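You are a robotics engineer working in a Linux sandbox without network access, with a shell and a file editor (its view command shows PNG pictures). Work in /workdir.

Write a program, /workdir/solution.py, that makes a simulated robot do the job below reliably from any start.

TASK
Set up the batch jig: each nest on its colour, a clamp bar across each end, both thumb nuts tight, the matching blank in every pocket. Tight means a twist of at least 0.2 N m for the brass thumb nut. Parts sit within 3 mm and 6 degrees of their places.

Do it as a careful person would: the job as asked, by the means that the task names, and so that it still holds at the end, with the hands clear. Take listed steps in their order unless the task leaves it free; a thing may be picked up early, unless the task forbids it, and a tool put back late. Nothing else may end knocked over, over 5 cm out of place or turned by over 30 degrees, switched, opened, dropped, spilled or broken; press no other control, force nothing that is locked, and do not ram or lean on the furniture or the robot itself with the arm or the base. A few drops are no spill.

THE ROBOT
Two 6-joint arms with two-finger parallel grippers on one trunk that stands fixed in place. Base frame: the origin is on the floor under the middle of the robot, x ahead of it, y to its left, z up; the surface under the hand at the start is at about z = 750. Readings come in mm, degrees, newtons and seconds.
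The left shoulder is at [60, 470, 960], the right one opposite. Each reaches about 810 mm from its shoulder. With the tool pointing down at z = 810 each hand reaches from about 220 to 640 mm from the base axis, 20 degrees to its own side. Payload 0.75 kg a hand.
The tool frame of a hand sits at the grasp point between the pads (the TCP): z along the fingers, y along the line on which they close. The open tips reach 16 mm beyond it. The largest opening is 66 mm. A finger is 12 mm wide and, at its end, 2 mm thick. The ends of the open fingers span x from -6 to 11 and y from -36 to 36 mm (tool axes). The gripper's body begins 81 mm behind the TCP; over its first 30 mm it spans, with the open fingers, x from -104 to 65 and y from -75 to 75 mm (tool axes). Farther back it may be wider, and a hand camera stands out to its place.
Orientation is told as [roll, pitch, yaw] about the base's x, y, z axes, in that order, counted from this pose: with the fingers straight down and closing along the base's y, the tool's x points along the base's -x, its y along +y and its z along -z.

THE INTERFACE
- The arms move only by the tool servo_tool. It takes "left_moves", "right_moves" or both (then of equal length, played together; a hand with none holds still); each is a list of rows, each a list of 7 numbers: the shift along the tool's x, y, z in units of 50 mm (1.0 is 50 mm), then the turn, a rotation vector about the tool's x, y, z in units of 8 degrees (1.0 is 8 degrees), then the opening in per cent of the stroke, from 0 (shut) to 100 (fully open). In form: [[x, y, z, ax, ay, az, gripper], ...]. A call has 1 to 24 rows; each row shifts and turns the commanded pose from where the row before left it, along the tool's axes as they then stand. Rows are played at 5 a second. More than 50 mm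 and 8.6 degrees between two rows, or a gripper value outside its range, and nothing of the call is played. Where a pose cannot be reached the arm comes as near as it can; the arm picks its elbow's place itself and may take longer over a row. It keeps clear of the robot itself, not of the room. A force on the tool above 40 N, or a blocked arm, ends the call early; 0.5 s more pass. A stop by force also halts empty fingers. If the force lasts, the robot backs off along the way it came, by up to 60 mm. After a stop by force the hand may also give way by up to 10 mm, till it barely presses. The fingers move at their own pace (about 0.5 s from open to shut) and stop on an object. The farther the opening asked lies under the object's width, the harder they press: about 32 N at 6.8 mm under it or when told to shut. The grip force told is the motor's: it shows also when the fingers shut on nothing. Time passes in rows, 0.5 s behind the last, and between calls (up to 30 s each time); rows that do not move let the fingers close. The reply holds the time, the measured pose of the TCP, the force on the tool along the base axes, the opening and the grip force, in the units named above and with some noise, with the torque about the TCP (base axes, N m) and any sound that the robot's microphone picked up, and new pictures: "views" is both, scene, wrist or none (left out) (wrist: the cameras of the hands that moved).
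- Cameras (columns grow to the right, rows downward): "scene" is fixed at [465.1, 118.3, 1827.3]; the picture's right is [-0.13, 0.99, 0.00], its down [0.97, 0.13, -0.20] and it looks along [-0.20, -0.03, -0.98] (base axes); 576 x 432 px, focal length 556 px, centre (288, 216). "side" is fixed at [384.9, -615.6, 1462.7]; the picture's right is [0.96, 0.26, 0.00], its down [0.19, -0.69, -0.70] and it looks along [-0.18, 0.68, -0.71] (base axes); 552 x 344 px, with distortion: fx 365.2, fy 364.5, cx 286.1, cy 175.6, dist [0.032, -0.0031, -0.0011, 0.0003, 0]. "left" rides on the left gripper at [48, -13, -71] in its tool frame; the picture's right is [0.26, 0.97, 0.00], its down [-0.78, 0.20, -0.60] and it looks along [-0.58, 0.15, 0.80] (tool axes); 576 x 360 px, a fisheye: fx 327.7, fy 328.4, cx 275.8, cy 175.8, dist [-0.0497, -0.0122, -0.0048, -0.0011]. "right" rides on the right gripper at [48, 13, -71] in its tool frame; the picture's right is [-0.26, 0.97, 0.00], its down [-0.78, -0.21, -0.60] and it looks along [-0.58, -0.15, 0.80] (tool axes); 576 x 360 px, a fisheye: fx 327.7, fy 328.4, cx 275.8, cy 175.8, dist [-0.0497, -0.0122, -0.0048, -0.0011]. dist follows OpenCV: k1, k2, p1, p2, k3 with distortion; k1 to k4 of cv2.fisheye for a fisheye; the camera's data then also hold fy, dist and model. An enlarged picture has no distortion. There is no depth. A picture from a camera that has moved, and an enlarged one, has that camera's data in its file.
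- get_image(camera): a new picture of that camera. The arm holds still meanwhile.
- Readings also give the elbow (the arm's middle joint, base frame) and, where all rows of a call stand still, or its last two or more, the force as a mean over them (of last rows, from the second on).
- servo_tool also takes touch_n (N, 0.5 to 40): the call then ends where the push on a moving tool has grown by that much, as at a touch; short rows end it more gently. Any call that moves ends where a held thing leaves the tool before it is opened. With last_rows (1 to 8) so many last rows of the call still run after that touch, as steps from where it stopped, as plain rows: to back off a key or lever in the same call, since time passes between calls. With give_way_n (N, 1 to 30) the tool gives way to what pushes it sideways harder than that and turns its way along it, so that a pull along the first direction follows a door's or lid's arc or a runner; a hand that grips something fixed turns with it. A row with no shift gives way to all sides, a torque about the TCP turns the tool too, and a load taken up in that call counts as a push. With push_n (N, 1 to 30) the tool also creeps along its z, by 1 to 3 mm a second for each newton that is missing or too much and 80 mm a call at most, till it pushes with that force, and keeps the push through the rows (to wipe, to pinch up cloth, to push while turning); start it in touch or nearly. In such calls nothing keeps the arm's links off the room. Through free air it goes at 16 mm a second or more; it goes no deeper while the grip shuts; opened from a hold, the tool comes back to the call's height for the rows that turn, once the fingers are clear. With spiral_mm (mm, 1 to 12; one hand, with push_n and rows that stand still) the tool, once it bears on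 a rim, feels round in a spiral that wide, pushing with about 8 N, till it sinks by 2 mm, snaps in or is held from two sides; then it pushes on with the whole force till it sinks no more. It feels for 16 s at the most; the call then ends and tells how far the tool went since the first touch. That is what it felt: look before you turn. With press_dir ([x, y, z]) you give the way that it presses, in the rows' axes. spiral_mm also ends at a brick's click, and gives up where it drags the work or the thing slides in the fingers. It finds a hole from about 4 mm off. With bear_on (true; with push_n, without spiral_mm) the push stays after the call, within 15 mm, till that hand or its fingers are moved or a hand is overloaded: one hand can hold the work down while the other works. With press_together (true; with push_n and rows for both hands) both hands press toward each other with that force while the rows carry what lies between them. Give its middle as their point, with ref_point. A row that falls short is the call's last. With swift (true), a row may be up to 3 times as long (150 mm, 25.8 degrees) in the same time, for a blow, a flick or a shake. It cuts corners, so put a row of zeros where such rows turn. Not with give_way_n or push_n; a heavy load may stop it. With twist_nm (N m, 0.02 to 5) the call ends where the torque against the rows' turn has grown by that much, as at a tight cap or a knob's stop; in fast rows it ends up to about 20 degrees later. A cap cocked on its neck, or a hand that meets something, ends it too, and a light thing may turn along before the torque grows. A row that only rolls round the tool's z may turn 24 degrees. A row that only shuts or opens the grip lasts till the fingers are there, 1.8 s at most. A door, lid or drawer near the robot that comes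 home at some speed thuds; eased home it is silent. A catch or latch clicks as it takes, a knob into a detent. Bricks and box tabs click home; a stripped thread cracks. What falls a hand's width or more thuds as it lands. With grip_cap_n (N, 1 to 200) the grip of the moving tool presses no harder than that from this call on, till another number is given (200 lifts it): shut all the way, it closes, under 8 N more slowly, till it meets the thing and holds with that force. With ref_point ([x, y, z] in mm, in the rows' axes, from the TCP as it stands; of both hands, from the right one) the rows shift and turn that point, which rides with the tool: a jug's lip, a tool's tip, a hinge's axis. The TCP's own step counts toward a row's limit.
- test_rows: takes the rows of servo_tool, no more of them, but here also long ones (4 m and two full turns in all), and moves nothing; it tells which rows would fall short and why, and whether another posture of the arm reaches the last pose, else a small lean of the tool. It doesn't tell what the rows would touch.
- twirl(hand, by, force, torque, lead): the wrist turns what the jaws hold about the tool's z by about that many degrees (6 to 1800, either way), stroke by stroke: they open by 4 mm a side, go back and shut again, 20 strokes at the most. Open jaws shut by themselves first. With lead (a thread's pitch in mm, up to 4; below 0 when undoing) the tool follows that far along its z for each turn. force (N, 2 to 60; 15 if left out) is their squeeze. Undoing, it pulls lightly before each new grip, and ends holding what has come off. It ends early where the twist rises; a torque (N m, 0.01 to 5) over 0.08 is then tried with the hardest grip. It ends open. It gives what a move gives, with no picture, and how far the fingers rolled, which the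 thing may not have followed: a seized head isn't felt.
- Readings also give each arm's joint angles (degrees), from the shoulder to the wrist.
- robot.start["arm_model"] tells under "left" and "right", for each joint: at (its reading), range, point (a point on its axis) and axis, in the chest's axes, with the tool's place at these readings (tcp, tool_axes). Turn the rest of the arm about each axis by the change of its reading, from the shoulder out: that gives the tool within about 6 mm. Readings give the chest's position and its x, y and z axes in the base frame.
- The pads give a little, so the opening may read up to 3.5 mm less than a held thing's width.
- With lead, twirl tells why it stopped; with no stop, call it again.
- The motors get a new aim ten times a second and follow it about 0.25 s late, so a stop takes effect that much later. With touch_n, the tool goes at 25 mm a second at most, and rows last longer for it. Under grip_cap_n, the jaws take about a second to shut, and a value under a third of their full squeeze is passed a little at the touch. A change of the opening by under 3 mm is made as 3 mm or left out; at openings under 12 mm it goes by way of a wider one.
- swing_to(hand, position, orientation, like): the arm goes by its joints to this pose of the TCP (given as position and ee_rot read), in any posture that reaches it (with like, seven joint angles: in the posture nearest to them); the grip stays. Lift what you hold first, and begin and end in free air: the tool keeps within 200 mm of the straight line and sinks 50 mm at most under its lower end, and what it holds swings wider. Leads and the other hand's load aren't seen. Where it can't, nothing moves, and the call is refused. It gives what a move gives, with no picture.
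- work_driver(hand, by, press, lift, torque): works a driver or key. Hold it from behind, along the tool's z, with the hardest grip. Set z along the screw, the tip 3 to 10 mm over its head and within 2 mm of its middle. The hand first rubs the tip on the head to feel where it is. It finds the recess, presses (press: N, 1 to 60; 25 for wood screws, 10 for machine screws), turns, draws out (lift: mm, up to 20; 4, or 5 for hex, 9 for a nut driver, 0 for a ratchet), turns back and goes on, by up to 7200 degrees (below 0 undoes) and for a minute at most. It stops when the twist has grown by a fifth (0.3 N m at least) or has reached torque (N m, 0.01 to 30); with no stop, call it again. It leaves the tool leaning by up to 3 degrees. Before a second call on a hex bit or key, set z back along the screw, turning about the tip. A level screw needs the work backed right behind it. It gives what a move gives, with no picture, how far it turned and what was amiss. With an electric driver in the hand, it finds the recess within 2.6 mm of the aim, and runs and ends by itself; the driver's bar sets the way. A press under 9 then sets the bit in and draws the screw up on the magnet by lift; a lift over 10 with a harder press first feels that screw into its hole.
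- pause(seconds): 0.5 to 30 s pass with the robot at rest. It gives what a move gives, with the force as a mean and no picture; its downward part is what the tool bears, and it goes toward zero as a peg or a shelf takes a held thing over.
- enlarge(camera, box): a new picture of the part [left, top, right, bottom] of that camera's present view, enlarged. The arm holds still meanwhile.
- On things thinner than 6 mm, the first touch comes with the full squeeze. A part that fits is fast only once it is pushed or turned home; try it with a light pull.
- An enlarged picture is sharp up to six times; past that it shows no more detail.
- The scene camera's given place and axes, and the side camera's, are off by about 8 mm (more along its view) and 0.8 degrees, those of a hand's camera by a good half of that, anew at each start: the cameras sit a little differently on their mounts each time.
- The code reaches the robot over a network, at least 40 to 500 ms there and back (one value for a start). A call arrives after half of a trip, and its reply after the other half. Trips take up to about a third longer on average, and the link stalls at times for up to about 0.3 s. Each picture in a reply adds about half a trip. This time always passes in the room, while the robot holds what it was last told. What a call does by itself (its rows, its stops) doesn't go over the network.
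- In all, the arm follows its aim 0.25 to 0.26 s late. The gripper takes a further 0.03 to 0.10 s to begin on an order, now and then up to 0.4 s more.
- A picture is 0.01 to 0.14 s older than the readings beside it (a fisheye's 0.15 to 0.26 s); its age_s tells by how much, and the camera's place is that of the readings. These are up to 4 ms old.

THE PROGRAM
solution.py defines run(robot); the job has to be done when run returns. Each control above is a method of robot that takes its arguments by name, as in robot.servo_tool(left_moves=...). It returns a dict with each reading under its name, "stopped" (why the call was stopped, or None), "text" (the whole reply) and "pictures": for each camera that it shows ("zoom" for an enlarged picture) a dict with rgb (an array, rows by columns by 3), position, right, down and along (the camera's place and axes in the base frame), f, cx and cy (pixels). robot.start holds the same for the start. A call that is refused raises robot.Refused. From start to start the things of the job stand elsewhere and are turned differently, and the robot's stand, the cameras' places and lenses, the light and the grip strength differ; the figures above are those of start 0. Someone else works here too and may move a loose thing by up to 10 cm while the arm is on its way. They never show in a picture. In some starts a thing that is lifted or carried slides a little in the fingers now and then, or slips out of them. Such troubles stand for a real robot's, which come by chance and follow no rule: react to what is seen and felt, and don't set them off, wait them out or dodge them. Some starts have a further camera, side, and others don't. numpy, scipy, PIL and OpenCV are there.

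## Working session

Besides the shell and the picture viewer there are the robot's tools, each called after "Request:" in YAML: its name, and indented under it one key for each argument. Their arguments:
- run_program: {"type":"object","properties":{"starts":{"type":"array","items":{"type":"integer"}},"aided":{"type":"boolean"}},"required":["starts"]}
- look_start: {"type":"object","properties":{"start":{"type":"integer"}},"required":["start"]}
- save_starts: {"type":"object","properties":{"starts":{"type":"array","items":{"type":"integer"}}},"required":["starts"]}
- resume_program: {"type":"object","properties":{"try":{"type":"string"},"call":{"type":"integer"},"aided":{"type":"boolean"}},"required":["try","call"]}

Start 0 reads:
clock: 0.0
left_position: [404.5, 221.4, 983.2]
left_ee_rot: [0.8, 1.1, -0.1]
left_wrist_force: [0.0, 0.2, 0.3]
left_moment: [-0.04, -0.02, 0.01]
left_finger_gap: 66.0
left_grip_force: 0.1
left_joint angles: [35.8, 14.8, 0.0, 85.2, 0.0, 81.4, 35.6]
left_elbow: [168.9, 391.0, 1234.8]
right_position: [275.1, -88.9, 1063.1]
right_ee_rot: [-1.2, 0.6, 0.3]
right_wrist_force: [0.8, -0.8, -0.4]
right_moment: [0.02, 0.01, -0.01]
right_finger_gap: 66.0
right_grip_force: 0.0
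right_joint angles: [60.6, 16.9, 0.0, 66.8, 0.0, 97.7, 60.2]
right_elbow: [131.2, -344.0, 1230.2]
chest position: [0.1, -0.0, 960.0]
chest axes: [[1.0, -0.0002, 0.0], [0.0002, 1.0, 0.0], [0.0, 0.0, 1.0]]
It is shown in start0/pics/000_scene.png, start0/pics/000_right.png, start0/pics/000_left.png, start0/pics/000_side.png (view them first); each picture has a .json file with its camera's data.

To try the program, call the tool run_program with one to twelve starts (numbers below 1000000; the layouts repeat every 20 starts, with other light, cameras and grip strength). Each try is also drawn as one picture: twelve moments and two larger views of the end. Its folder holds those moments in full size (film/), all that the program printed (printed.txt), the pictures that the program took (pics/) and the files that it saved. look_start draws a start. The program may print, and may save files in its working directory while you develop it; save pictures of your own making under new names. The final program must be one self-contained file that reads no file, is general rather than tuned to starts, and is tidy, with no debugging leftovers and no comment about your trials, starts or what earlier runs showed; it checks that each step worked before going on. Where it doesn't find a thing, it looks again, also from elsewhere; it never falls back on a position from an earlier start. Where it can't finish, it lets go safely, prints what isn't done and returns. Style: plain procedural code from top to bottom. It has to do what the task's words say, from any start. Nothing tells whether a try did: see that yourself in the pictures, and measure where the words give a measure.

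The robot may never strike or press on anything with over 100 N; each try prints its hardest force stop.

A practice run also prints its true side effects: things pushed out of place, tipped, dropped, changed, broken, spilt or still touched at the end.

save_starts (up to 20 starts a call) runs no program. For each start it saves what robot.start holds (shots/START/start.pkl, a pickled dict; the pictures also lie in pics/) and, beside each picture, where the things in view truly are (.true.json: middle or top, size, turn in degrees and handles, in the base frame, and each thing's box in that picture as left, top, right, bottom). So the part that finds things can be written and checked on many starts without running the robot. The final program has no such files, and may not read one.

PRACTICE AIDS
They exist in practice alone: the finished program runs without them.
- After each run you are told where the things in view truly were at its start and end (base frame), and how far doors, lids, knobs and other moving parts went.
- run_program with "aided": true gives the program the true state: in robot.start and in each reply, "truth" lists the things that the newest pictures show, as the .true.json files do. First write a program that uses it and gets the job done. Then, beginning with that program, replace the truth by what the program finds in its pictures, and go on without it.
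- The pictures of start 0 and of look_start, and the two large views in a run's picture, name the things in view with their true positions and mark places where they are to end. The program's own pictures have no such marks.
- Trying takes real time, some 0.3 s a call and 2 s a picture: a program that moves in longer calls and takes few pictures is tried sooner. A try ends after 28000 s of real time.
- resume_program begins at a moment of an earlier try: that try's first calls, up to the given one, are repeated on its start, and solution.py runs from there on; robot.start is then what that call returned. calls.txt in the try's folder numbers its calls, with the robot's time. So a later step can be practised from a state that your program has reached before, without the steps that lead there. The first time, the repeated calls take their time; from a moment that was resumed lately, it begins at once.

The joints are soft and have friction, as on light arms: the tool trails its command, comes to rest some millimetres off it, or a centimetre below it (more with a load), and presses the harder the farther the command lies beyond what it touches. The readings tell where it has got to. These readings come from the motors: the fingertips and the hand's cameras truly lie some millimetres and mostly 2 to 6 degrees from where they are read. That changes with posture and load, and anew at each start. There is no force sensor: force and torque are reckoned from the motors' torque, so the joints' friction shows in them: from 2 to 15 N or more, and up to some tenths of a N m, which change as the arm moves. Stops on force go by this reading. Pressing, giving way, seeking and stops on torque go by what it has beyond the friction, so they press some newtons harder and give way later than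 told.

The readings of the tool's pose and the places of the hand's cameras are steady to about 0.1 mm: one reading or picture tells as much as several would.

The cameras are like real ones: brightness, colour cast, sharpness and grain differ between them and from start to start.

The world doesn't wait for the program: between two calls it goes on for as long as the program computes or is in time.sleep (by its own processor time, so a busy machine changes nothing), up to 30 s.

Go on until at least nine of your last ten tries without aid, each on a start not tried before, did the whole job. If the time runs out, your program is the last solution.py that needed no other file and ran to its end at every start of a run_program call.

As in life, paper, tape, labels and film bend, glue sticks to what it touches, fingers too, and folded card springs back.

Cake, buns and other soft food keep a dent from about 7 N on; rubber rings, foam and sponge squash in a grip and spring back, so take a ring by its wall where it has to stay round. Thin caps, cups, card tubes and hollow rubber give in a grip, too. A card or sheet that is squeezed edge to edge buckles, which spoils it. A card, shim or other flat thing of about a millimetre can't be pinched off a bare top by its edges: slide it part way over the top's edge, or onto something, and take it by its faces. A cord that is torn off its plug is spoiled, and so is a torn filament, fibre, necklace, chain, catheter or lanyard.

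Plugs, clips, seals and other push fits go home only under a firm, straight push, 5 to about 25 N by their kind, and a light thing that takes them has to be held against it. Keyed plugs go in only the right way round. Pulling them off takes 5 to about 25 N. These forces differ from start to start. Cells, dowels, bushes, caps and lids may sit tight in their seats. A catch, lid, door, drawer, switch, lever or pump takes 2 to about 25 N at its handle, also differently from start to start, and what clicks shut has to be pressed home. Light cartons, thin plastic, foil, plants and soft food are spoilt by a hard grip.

```bash
cd /workdir; ls -laR . | head -50; for f in start0/pics/*.json; do echo $f; cat $f; echo; done; nproc; free -g; python3 -V; pip list 2>/dev/null | head -80
```

```text
.:
total 16
drwxr-xr-x  4 agent agent 4096 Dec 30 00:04 .
drwxr-xr-x 22 root  root  4096 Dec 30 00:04 ..
drwxr-xr-x  2 agent agent 4096 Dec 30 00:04 pics
drwxr-xr-x  3 agent agent 4096 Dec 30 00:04 start0

./pics:
total 8
drwxr-xr-x 2 agent agent 4096 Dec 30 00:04 .
drwxr-xr-x 4 agent agent 4096 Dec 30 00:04 ..

./start0:
total 12
drwxr-xr-x 3 agent agent 4096 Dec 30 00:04 .
drwxr-xr-x 4 agent agent 4096 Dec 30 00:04 ..
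drwxr-xr-x 2 agent agent 4096 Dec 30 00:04 pics

./start0/pics:
total 1328
drwxr-xr-x 2 agent agent   4096 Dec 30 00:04 .
drwxr-xr-x 3 agent agent   4096 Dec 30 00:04 ..
-rw-r--r-- 1 agent agent    274 Jan  1  1970 000_left.json
-rw-r--r-- 1 agent agent 301845 Jan  1  1970 000_left.png
-rw-r--r-- 1 agent agent    277 Jan  1  1970 000_right.json
-rw-r--r-- 1 agent agent 307441 Jan  1  1970 000_right.png
-rw-r--r-- 1 agent agent    193 Jan  1  1970 000_scene.json
-rw-r--r-- 1 agent agent 404085 Jan  1  1970 000_scene.png
-rw-r--r-- 1 agent agent    274 Jan  1  1970 000_side.json
-rw-r--r-- 1 agent agent 314492 Jan  1  1970 000_side.png
start0/pics/000_left.json
{"position": [358.7, 206.7, 1055.2], "right": [-0.2532, 0.9672, 0.0194], "down": [0.7881, 0.1946, 0.584], "along": [0.5611, 0.1631, -0.8115], "f": 327.7, "cx": 275.8, "cy": 175.8, "fy": 328.4, "dist": [-0.0497, -0.0122, -0.0048, -0.0011], "model": "fisheye", "age_s": 0.172}
start0/pics/000_right.json
{"position": [228.4, -74.2, 1134.4], "right": [0.2498, 0.9681, -0.0221], "down": [0.7833, -0.1886, 0.5923], "along": [0.5692, -0.1653, -0.8054], "f": 327.7, "cx": 275.8, "cy": 175.8, "fy": 328.4, "dist": [-0.0497, -0.0122, -0.0048, -0.0011], "model": "fisheye", "age_s": 0.221}
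start0/pics/000_scene.json
{"position": [465.1, 118.3, 1827.3], "right": [-0.1289, 0.9917, 0.0], "down": [0.9719, 0.1264, -0.1987], "along": [-0.197, -0.0256, -0.9801], "f": 556.1, "cx": 288.0, "cy": 216.0, "age_s": 0.1}
start0/pics/000_side.json
{"position": [384.9, -615.6, 1462.7], "right": [0.9646, 0.2638, 0.0], "down": [0.1884, -0.6889, -0.6999], "along": [-0.1847, 0.6751, -0.7142], "f": 365.2, "cx": 286.1, "cy": 175.6, "fy": 364.5, "dist": [0.032, -0.0031, -0.0011, 0.0003, 0], "model": "radial", "age_s": 0.111}
2
               total        used        free      shared  buff/cache   available
Mem:               3           0           3           0           0           3
Swap:              0           0           0
Python 3.13.15
```

View /workdir/start0/pics/000_scene.png

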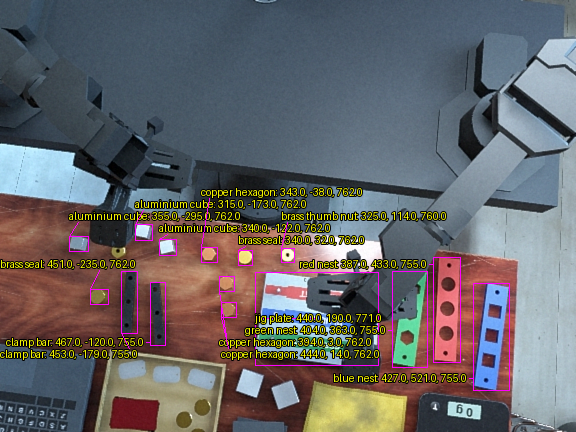

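View /workdir/start0/pics/000_right.png

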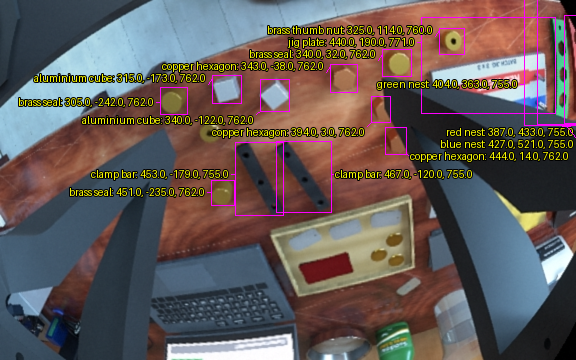

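View /workdir/start0/pics/000_left.png

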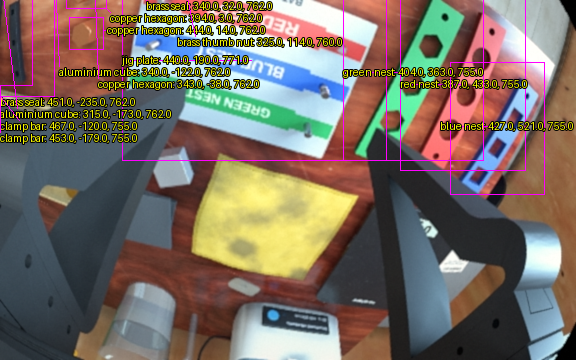

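View /workdir/start0/pics/000_side.png

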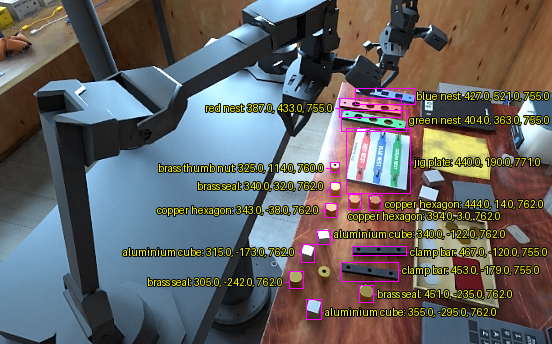

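Request:
save_starts:
  starts: [0,1,2,3,4,5,6,7,8,9,10,11,12,13,14,15,16,17,18,19]

```text
shots/0: start.pkl, pics/000_scene.true.json, pics/000_right.true.json, pics/000_left.true.json, pics/000_side.true.json
shots/1: start.pkl, pics/000_scene.true.json, pics/000_right.true.json, pics/000_left.true.json, pics/000_side.true.json
shots/2: start.pkl, pics/000_scene.true.json, pics/000_right.true.json, pics/000_left.true.json, pics/000_side.true.json
shots/3: start.pkl, pics/000_scene.true.json, pics/000_right.true.json, pics/000_left.true.json, pics/000_side.true.json
shots/4: start.pkl, pics/000_scene.true.json, pics/000_right.true.json, pics/000_left.true.json, pics/000_side.true.json
shots/5: start.pkl, pics/000_scene.true.json, pics/000_right.true.json, pics/000_left.true.json, pics/000_side.true.json
shots/6: start.pkl, pics/000_scene.true.json, pics/000_right.true.json, pics/000_left.true.json, pics/000_side.true.json
shots/7: start.pkl, pics/000_scene.true.json, pics/000_right.true.json, pics/000_left.true.json, pics/000_side.true.json
shots/8: start.pkl, pics/000_scene.true.json, pics/000_right.true.json, pics/000_left.true.json, pics/000_side.true.json
shots/9: start.pkl, pics/000_scene.true.json, pics/000_right.true.json, pics/000_left.true.json, pics/000_side.true.json
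shots/10: start.pkl, pics/000_scene.true.json, pics/000_right.true.json, pics/000_left.true.json, pics/000_side.true.json
shots/11: start.pkl, pics/000_scene.true.json, pics/000_right.true.json, pics/000_left.true.json, pics/000_side.true.json
shots/12: start.pkl, pics/000_scene.true.json, pics/000_right.true.json, pics/000_left.true.json, pics/000_side.true.json
shots/13: start.pkl, pics/000_scene.true.json, pics/000_right.true.json, pics/000_left.true.json, pics/000_side.true.json
shots/14: start.pkl, pics/000_scene.true.json, pics/000_right.true.json, pics/000_left.true.json, pics/000_side.true.json
shots/15: start.pkl, pics/000_scene.true.json, pics/000_right.true.json, pics/000_left.true.json, pics/000_side.true.json
shots/16: start.pkl, pics/000_scene.true.json, pics/000_right.true.json, pics/000_left.true.json, pics/000_side.true.json
shots/17: start.pkl, pics/000_scene.true.json, pics/000_right.true.json, pics/000_left.true.json, pics/000_side.true.json
shots/18: start.pkl, pics/000_scene.true.json, pics/000_right.true.json, pics/000_left.true.json, pics/000_side.true.json
shots/19: start.pkl, pics/000_scene.true.json, pics/000_right.true.json, pics/000_left.true.json, pics/000_side.true.json
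```

```bash
cd /workdir; python3 -c "
import numpy, scipy, cv2, PIL; print(numpy.__version__, scipy.__version__, cv2.__version__, PIL.__version__)
try:
    import matplotlib; print(matplotlib.__version__)
except Exception as e: print(e)
"; ls shots shots/0 shots/0/pics; cat shots/0/pics/*scene.true.json
```

```text
2.3.5 1.16.1 4.12.0 12.3.0
No module named 'matplotlib'
shots:
0
1
10
11
12
13
14
15
16
17
18
19
2
3
4
5
6
7
8
9

shots/0:
pics
start.pkl

shots/0/pics:
000_left.json
000_left.png
000_left.true.json
000_right.json
000_right.png
000_right.true.json
000_scene.json
000_scene.png
000_scene.true.json
000_side.json
000_side.png
000_side.true.json
{"time_s": 0.0, "things": [{"name": "jig plate", "centre": [440.0, 190.0, 771.0], "size": [226.0, 156.0, 42.0], "yaw": -90.0, "tilt": 0, "foot_top_z": [750.0, 792.0], "box": [255, 272, 378, 365]}, {"name": "red nest", "centre": [387.0, 433.0, 755.0], "size": [196.0, 41.0, 10.0], "yaw": 2.0, "tilt": 0, "foot_top_z": [750.0, 760.0], "box": [433, 257, 460, 362]}, {"name": "brass seal", "centre": [340.0, 32.0, 762.0], "size": [27.0, 27.0, 24.0], "yaw": 48.0, "tilt": 0, "foot_top_z": [750.0, 774.0], "box": [238, 250, 252, 265]}, {"name": "brass seal", "centre": [305.0, -242.0, 762.0], "size": [27.0, 27.0, 24.0], "yaw": -84.0, "tilt": 0, "foot_top_z": [750.0, 774.0]}, {"name": "brass seal", "centre": [451.0, -235.0, 762.0], "size": [27.0, 27.0, 24.0], "yaw": 89.0, "tilt": 0, "foot_top_z": [750.0, 774.0], "box": [90, 289, 108, 304]}, {"name": "blue nest", "centre": [427.0, 521.0, 755.0], "size": [196.0, 41.0, 10.0], "yaw": -4.0, "tilt": 0, "foot_top_z": [750.0, 760.0], "box": [473, 283, 509, 390]}, {"name": "aluminium cube", "centre": [340.0, -122.0, 762.0], "size": [24.0, 24.0, 24.0], "yaw": -159.0, "tilt": 0, "foot_top_z": [750.0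, 774.0], "box": [159, 239, 176, 255]}, {"name": "aluminium cube", "centre": [355.0, -295.0, 762.0], "size": [24.0, 24.0, 24.0], "yaw": -92.0, "tilt": 0, "foot_top_z": [750.0, 774.0], "box": [69, 236, 88, 251]}, {"name": "aluminium cube", "centre": [315.0, -173.0, 762.0], "size": [24.0, 24.0, 24.0], "yaw": 86.0, "tilt": 0, "foot_top_z": [750.0, 774.0], "box": [135, 224, 152, 240]}, {"name": "green nest", "centre": [404.0, 363.0, 755.0], "size": [196.0, 41.0, 10.0], "yaw": -3.0, "tilt": 0, "foot_top_z": [750.0, 760.0], "box": [392, 271, 427, 367]}, {"name": "copper hexagon", "centre": [394.0, 3.0, 762.0], "size": [29.0, 25.0, 24.0], "yaw": -178.0, "tilt": 0, "foot_top_z": [750.0, 774.0], "box": [219, 276, 234, 291]}, {"name": "copper hexagon", "centre": [343.0, -38.0, 762.0], "size": [29.0, 25.0, 24.0], "yaw": -83.0, "tilt": 0, "foot_top_z": [750.0, 774.0], "box": [201, 247, 217, 262]}, {"name": "copper hexagon", "centre": [444.0, 14.0, 762.0], "size": [29.0, 25.0, 24.0], "yaw": 176.0, "tilt": 0, "foot_top_z": [750.0, 774.0], "box": [221, 302, 236, 317]}, {"name": "clamp bar", "centre": [467.0, -120.0, 755.0], "size": [118.0, 18.0, 10.0], "yaw": 15.0, "tilt": 0, "foot_top_z": [750.0, 760.0], "box": [150, 282, 165, 345]}, {"name": "clamp bar", "centre": [453.0, -179.0, 755.0], "size": [118.0, 18.0, 10.0], "yaw": 6.0, "tilt": 0, "foot_top_z": [750.0, 760.0], "box": [121, 271, 137, 333]}, {"name": "brass thumb nut", "centre": [325.0, 114.0, 760.0], "size": [26.0, 26.0, 21.0], "yaw": -112.0, "tilt": 0, "foot_top_z": [750.0, 771.0], "box": [281, 248, 294, 262]}]}
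```

```bash
cd /workdir; mkdir -p tools view; cat > tools/sheet.py <<'E'
import pickle, numpy as np, cv2, json, sys
from PIL import Image
s=pickle.load(open('shots/0/start.pkl','rb'))
for k,v in s.items():
    if k=='pictures':
        for c,p in v.items(): print(c,{a:(b.shape if hasattr(b,'shape') and a=='rgb' else b) for a,b in p.items()})
    else: print(k,':',v)
for g in range(0,20,4):
    ims=[]
    for i in range(g,g+4):
        s=pickle.load(open(f'shots/{i}/start.pkl','rb'))
        ims.append(cv2.resize(s['pictures']['scene']['rgb'],None,fx=1.5,fy=1.5,interpolation=cv2.INTER_CUBIC))
    Image.fromarray(np.vstack([np.hstack(ims[:2]),np.hstack(ims[2:])])).save(f'view/scenes{g}.png')
E
python3 tools/sheet.py
```

```text
stopped : None
text : clock: 0.0
left_position: [404.5, 221.4, 983.2]
left_ee_rot: [0.8, 1.1, -0.1]
left_wrist_force: [0.0, 0.2, 0.3]
left_moment: [-0.04, -0.02, 0.01]
left_finger_gap: 66.0
left_grip_force: 0.1
left_joint angles: [35.8, 14.8, 0.0, 85.2, 0.0, 81.4, 35.6]
left_elbow: [168.9, 391.0, 1234.8]
right_position: [275.1, -88.9, 1063.1]
right_ee_rot: [-1.2, 0.6, 0.3]
right_wrist_force: [0.8, -0.8, -0.4]
right_moment: [0.02, 0.01, -0.01]
right_finger_gap: 66.0
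right_grip_force: 0.0
right_joint angles: [60.6, 16.9, 0.0, 66.8, 0.0, 97.7, 60.2]
right_elbow: [131.2, -344.0, 1230.2]
chest position: [0.1, -0.0, 960.0]
chest axes: [[1.0, -0.0002, 0.0], [0.0002, 1.0, 0.0], [0.0, 0.0, 1.0]]
clock : 0.0
left_position : [404.5, 221.4, 983.2]
left_ee_rot : [0.8, 1.1, -0.1]
left_wrist_force : [0.0, 0.2, 0.3]
left_moment : [-0.04, -0.02, 0.01]
left_finger_gap : 66.0
left_grip_force : 0.1
left_joint angles : [35.8, 14.8, 0.0, 85.2, 0.0, 81.4, 35.6]
left_elbow : [168.9, 391.0, 1234.8]
right_position : [275.1, -88.9, 1063.1]
right_ee_rot : [-1.2, 0.6, 0.3]
right_wrist_force : [0.8, -0.8, -0.4]
right_moment : [0.02, 0.01, -0.01]
right_finger_gap : 66.0
right_grip_force : 0.0
right_joint angles : [60.6, 16.9, 0.0, 66.8, 0.0, 97.7, 60.2]
right_elbow : [131.2, -344.0, 1230.2]
chest position : [0.1, -0.0, 960.0]
chest axes : [[1.0, -0.0002, 0.0], [0.0002, 1.0, 0.0], [0.0, 0.0, 1.0]]
scene {'position': array([ 465.1,  118.3, 1827.3]), 'right': array([-0.1289,  0.9917,  0.    ]), 'down': array([ 0.9719,  0.1264, -0.1987]), 'along': array([-0.197 , -0.0256, -0.9801]), 'f': 556.1, 'cx': 288.0, 'cy': 216.0, 'age_s': 0.1, 'rgb': (432, 576, 3)}
right {'position': array([ 228.4,  -74.2, 1134.4]), 'right': array([ 0.2498,  0.9681, -0.0221]), 'down': array([ 0.7833, -0.1886,  0.5923]), 'along': array([ 0.5692, -0.1653, -0.8054]), 'f': 327.7, 'cx': 275.8, 'cy': 175.8, 'fy': 328.4, 'dist': array([-0.0497, -0.0122, -0.0048, -0.0011]), 'model': 'fisheye', 'age_s': 0.221, 'rgb': (360, 576, 3)}
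left {'position': array([ 358.7,  206.7, 1055.2]), 'right': array([-0.2532,  0.9672,  0.0194]), 'down': array([0.7881, 0.1946, 0.584 ]), 'along': array([ 0.5611,  0.1631, -0.8115]), 'f': 327.7, 'cx': 275.8, 'cy': 175.8, 'fy': 328.4, 'dist': array([-0.0497, -0.0122, -0.0048, -0.0011]), 'model': 'fisheye', 'age_s': 0.172, 'rgb': (360, 576, 3)}
side {'position': array([ 384.9, -615.6, 1462.7]), 'right': array([0.9646, 0.2638, 0.    ]), 'down': array([ 0.1884, -0.6889, -0.6999]), 'along': array([-0.1847,  0.6751, -0.7142]), 'f': 365.2, 'cx': 286.1, 'cy': 175.6, 'fy': 364.5, 'dist': array([ 0.032 , -0.0031, -0.0011,  0.0003,  0.    ]), 'model': 'radial', 'age_s': 0.111, 'rgb': (344, 552, 3)}
arm_model : {'left': {'at': [35.81, 14.82, 0.0, 85.17, 0.0, 81.42, 35.62], 'range': [[-175.0, 175.0], [-104.0, 70.0], [0.0, 0.0], [2.0, 178.0], [-175.0, 175.0], [-105.0, 126.0], [-175.0, 175.0]], 'point': [[60.0, 470.0, -48.0], [60.0, 470.0, 0.0], [60.0, 470.0, 0.0], [168.9, 391.4, 274.8], [328.7, 276.2, 240.1], [408.5, 218.6, 222.7], [406.5, 220.1, 118.0]], 'axis': [[0.0, 0.0, -1.0], [0.585, 0.811, 0.0], [0.0, 0.0, 0.0], [0.585, 0.811, 0.0], [-0.7987, 0.5762, 0.1735], [0.585, 0.811, 0.0], [0.0199, -0.0144, 0.9997]], 'slides': [False, False, False, False, False, False, False], 'tcp': [404.6, 221.4, 23.1], 'tool_axes': [[-0.9998, 0.0024, 0.0191], [0.0026, 0.9999, 0.0144], [-0.0191, 0.0144, -0.9997]]}, 'right': {'at': [60.61, 16.88, 0.0, 66.79, -0.03, 97.65, 60.21], 'range': [[-175.0, 175.0], [-104.0, 70.0], [0.0, 0.0], [2.0, 178.0], [-175.0, 175.0], [-105.0, 126.0], [-175.0, 175.0]], 'point': [[60.0, -470.0, -48.1], [60.0, -470.0, 0.0], [60.0, -470.0, 0.0], [130.7, -344.5, 269.8], [228.3, -171.3, 291.8], [277.0, -84.7, 302.8], [275.9, -86.8, 198.1]], 'axis': [[0.0, 0.0, 1.0], [-0.8713, 0.4907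, 0.0], [0.0, 0.0, 0.0], [-0.8713, 0.4907, 0.0], [0.4877, 0.866, 0.1102], [-0.8713, 0.4908, -0.0005], [-0.0109, -0.0204, -0.9997]], 'slides': [False, False, False, False, False, False, False], 'tcp': [274.9, -88.7, 103.2], 'tool_axes': [[-0.9999, -0.0061, 0.0103], [-0.0063, 0.9998, -0.0203], [-0.0102, -0.0203, -0.9997]]}}
```

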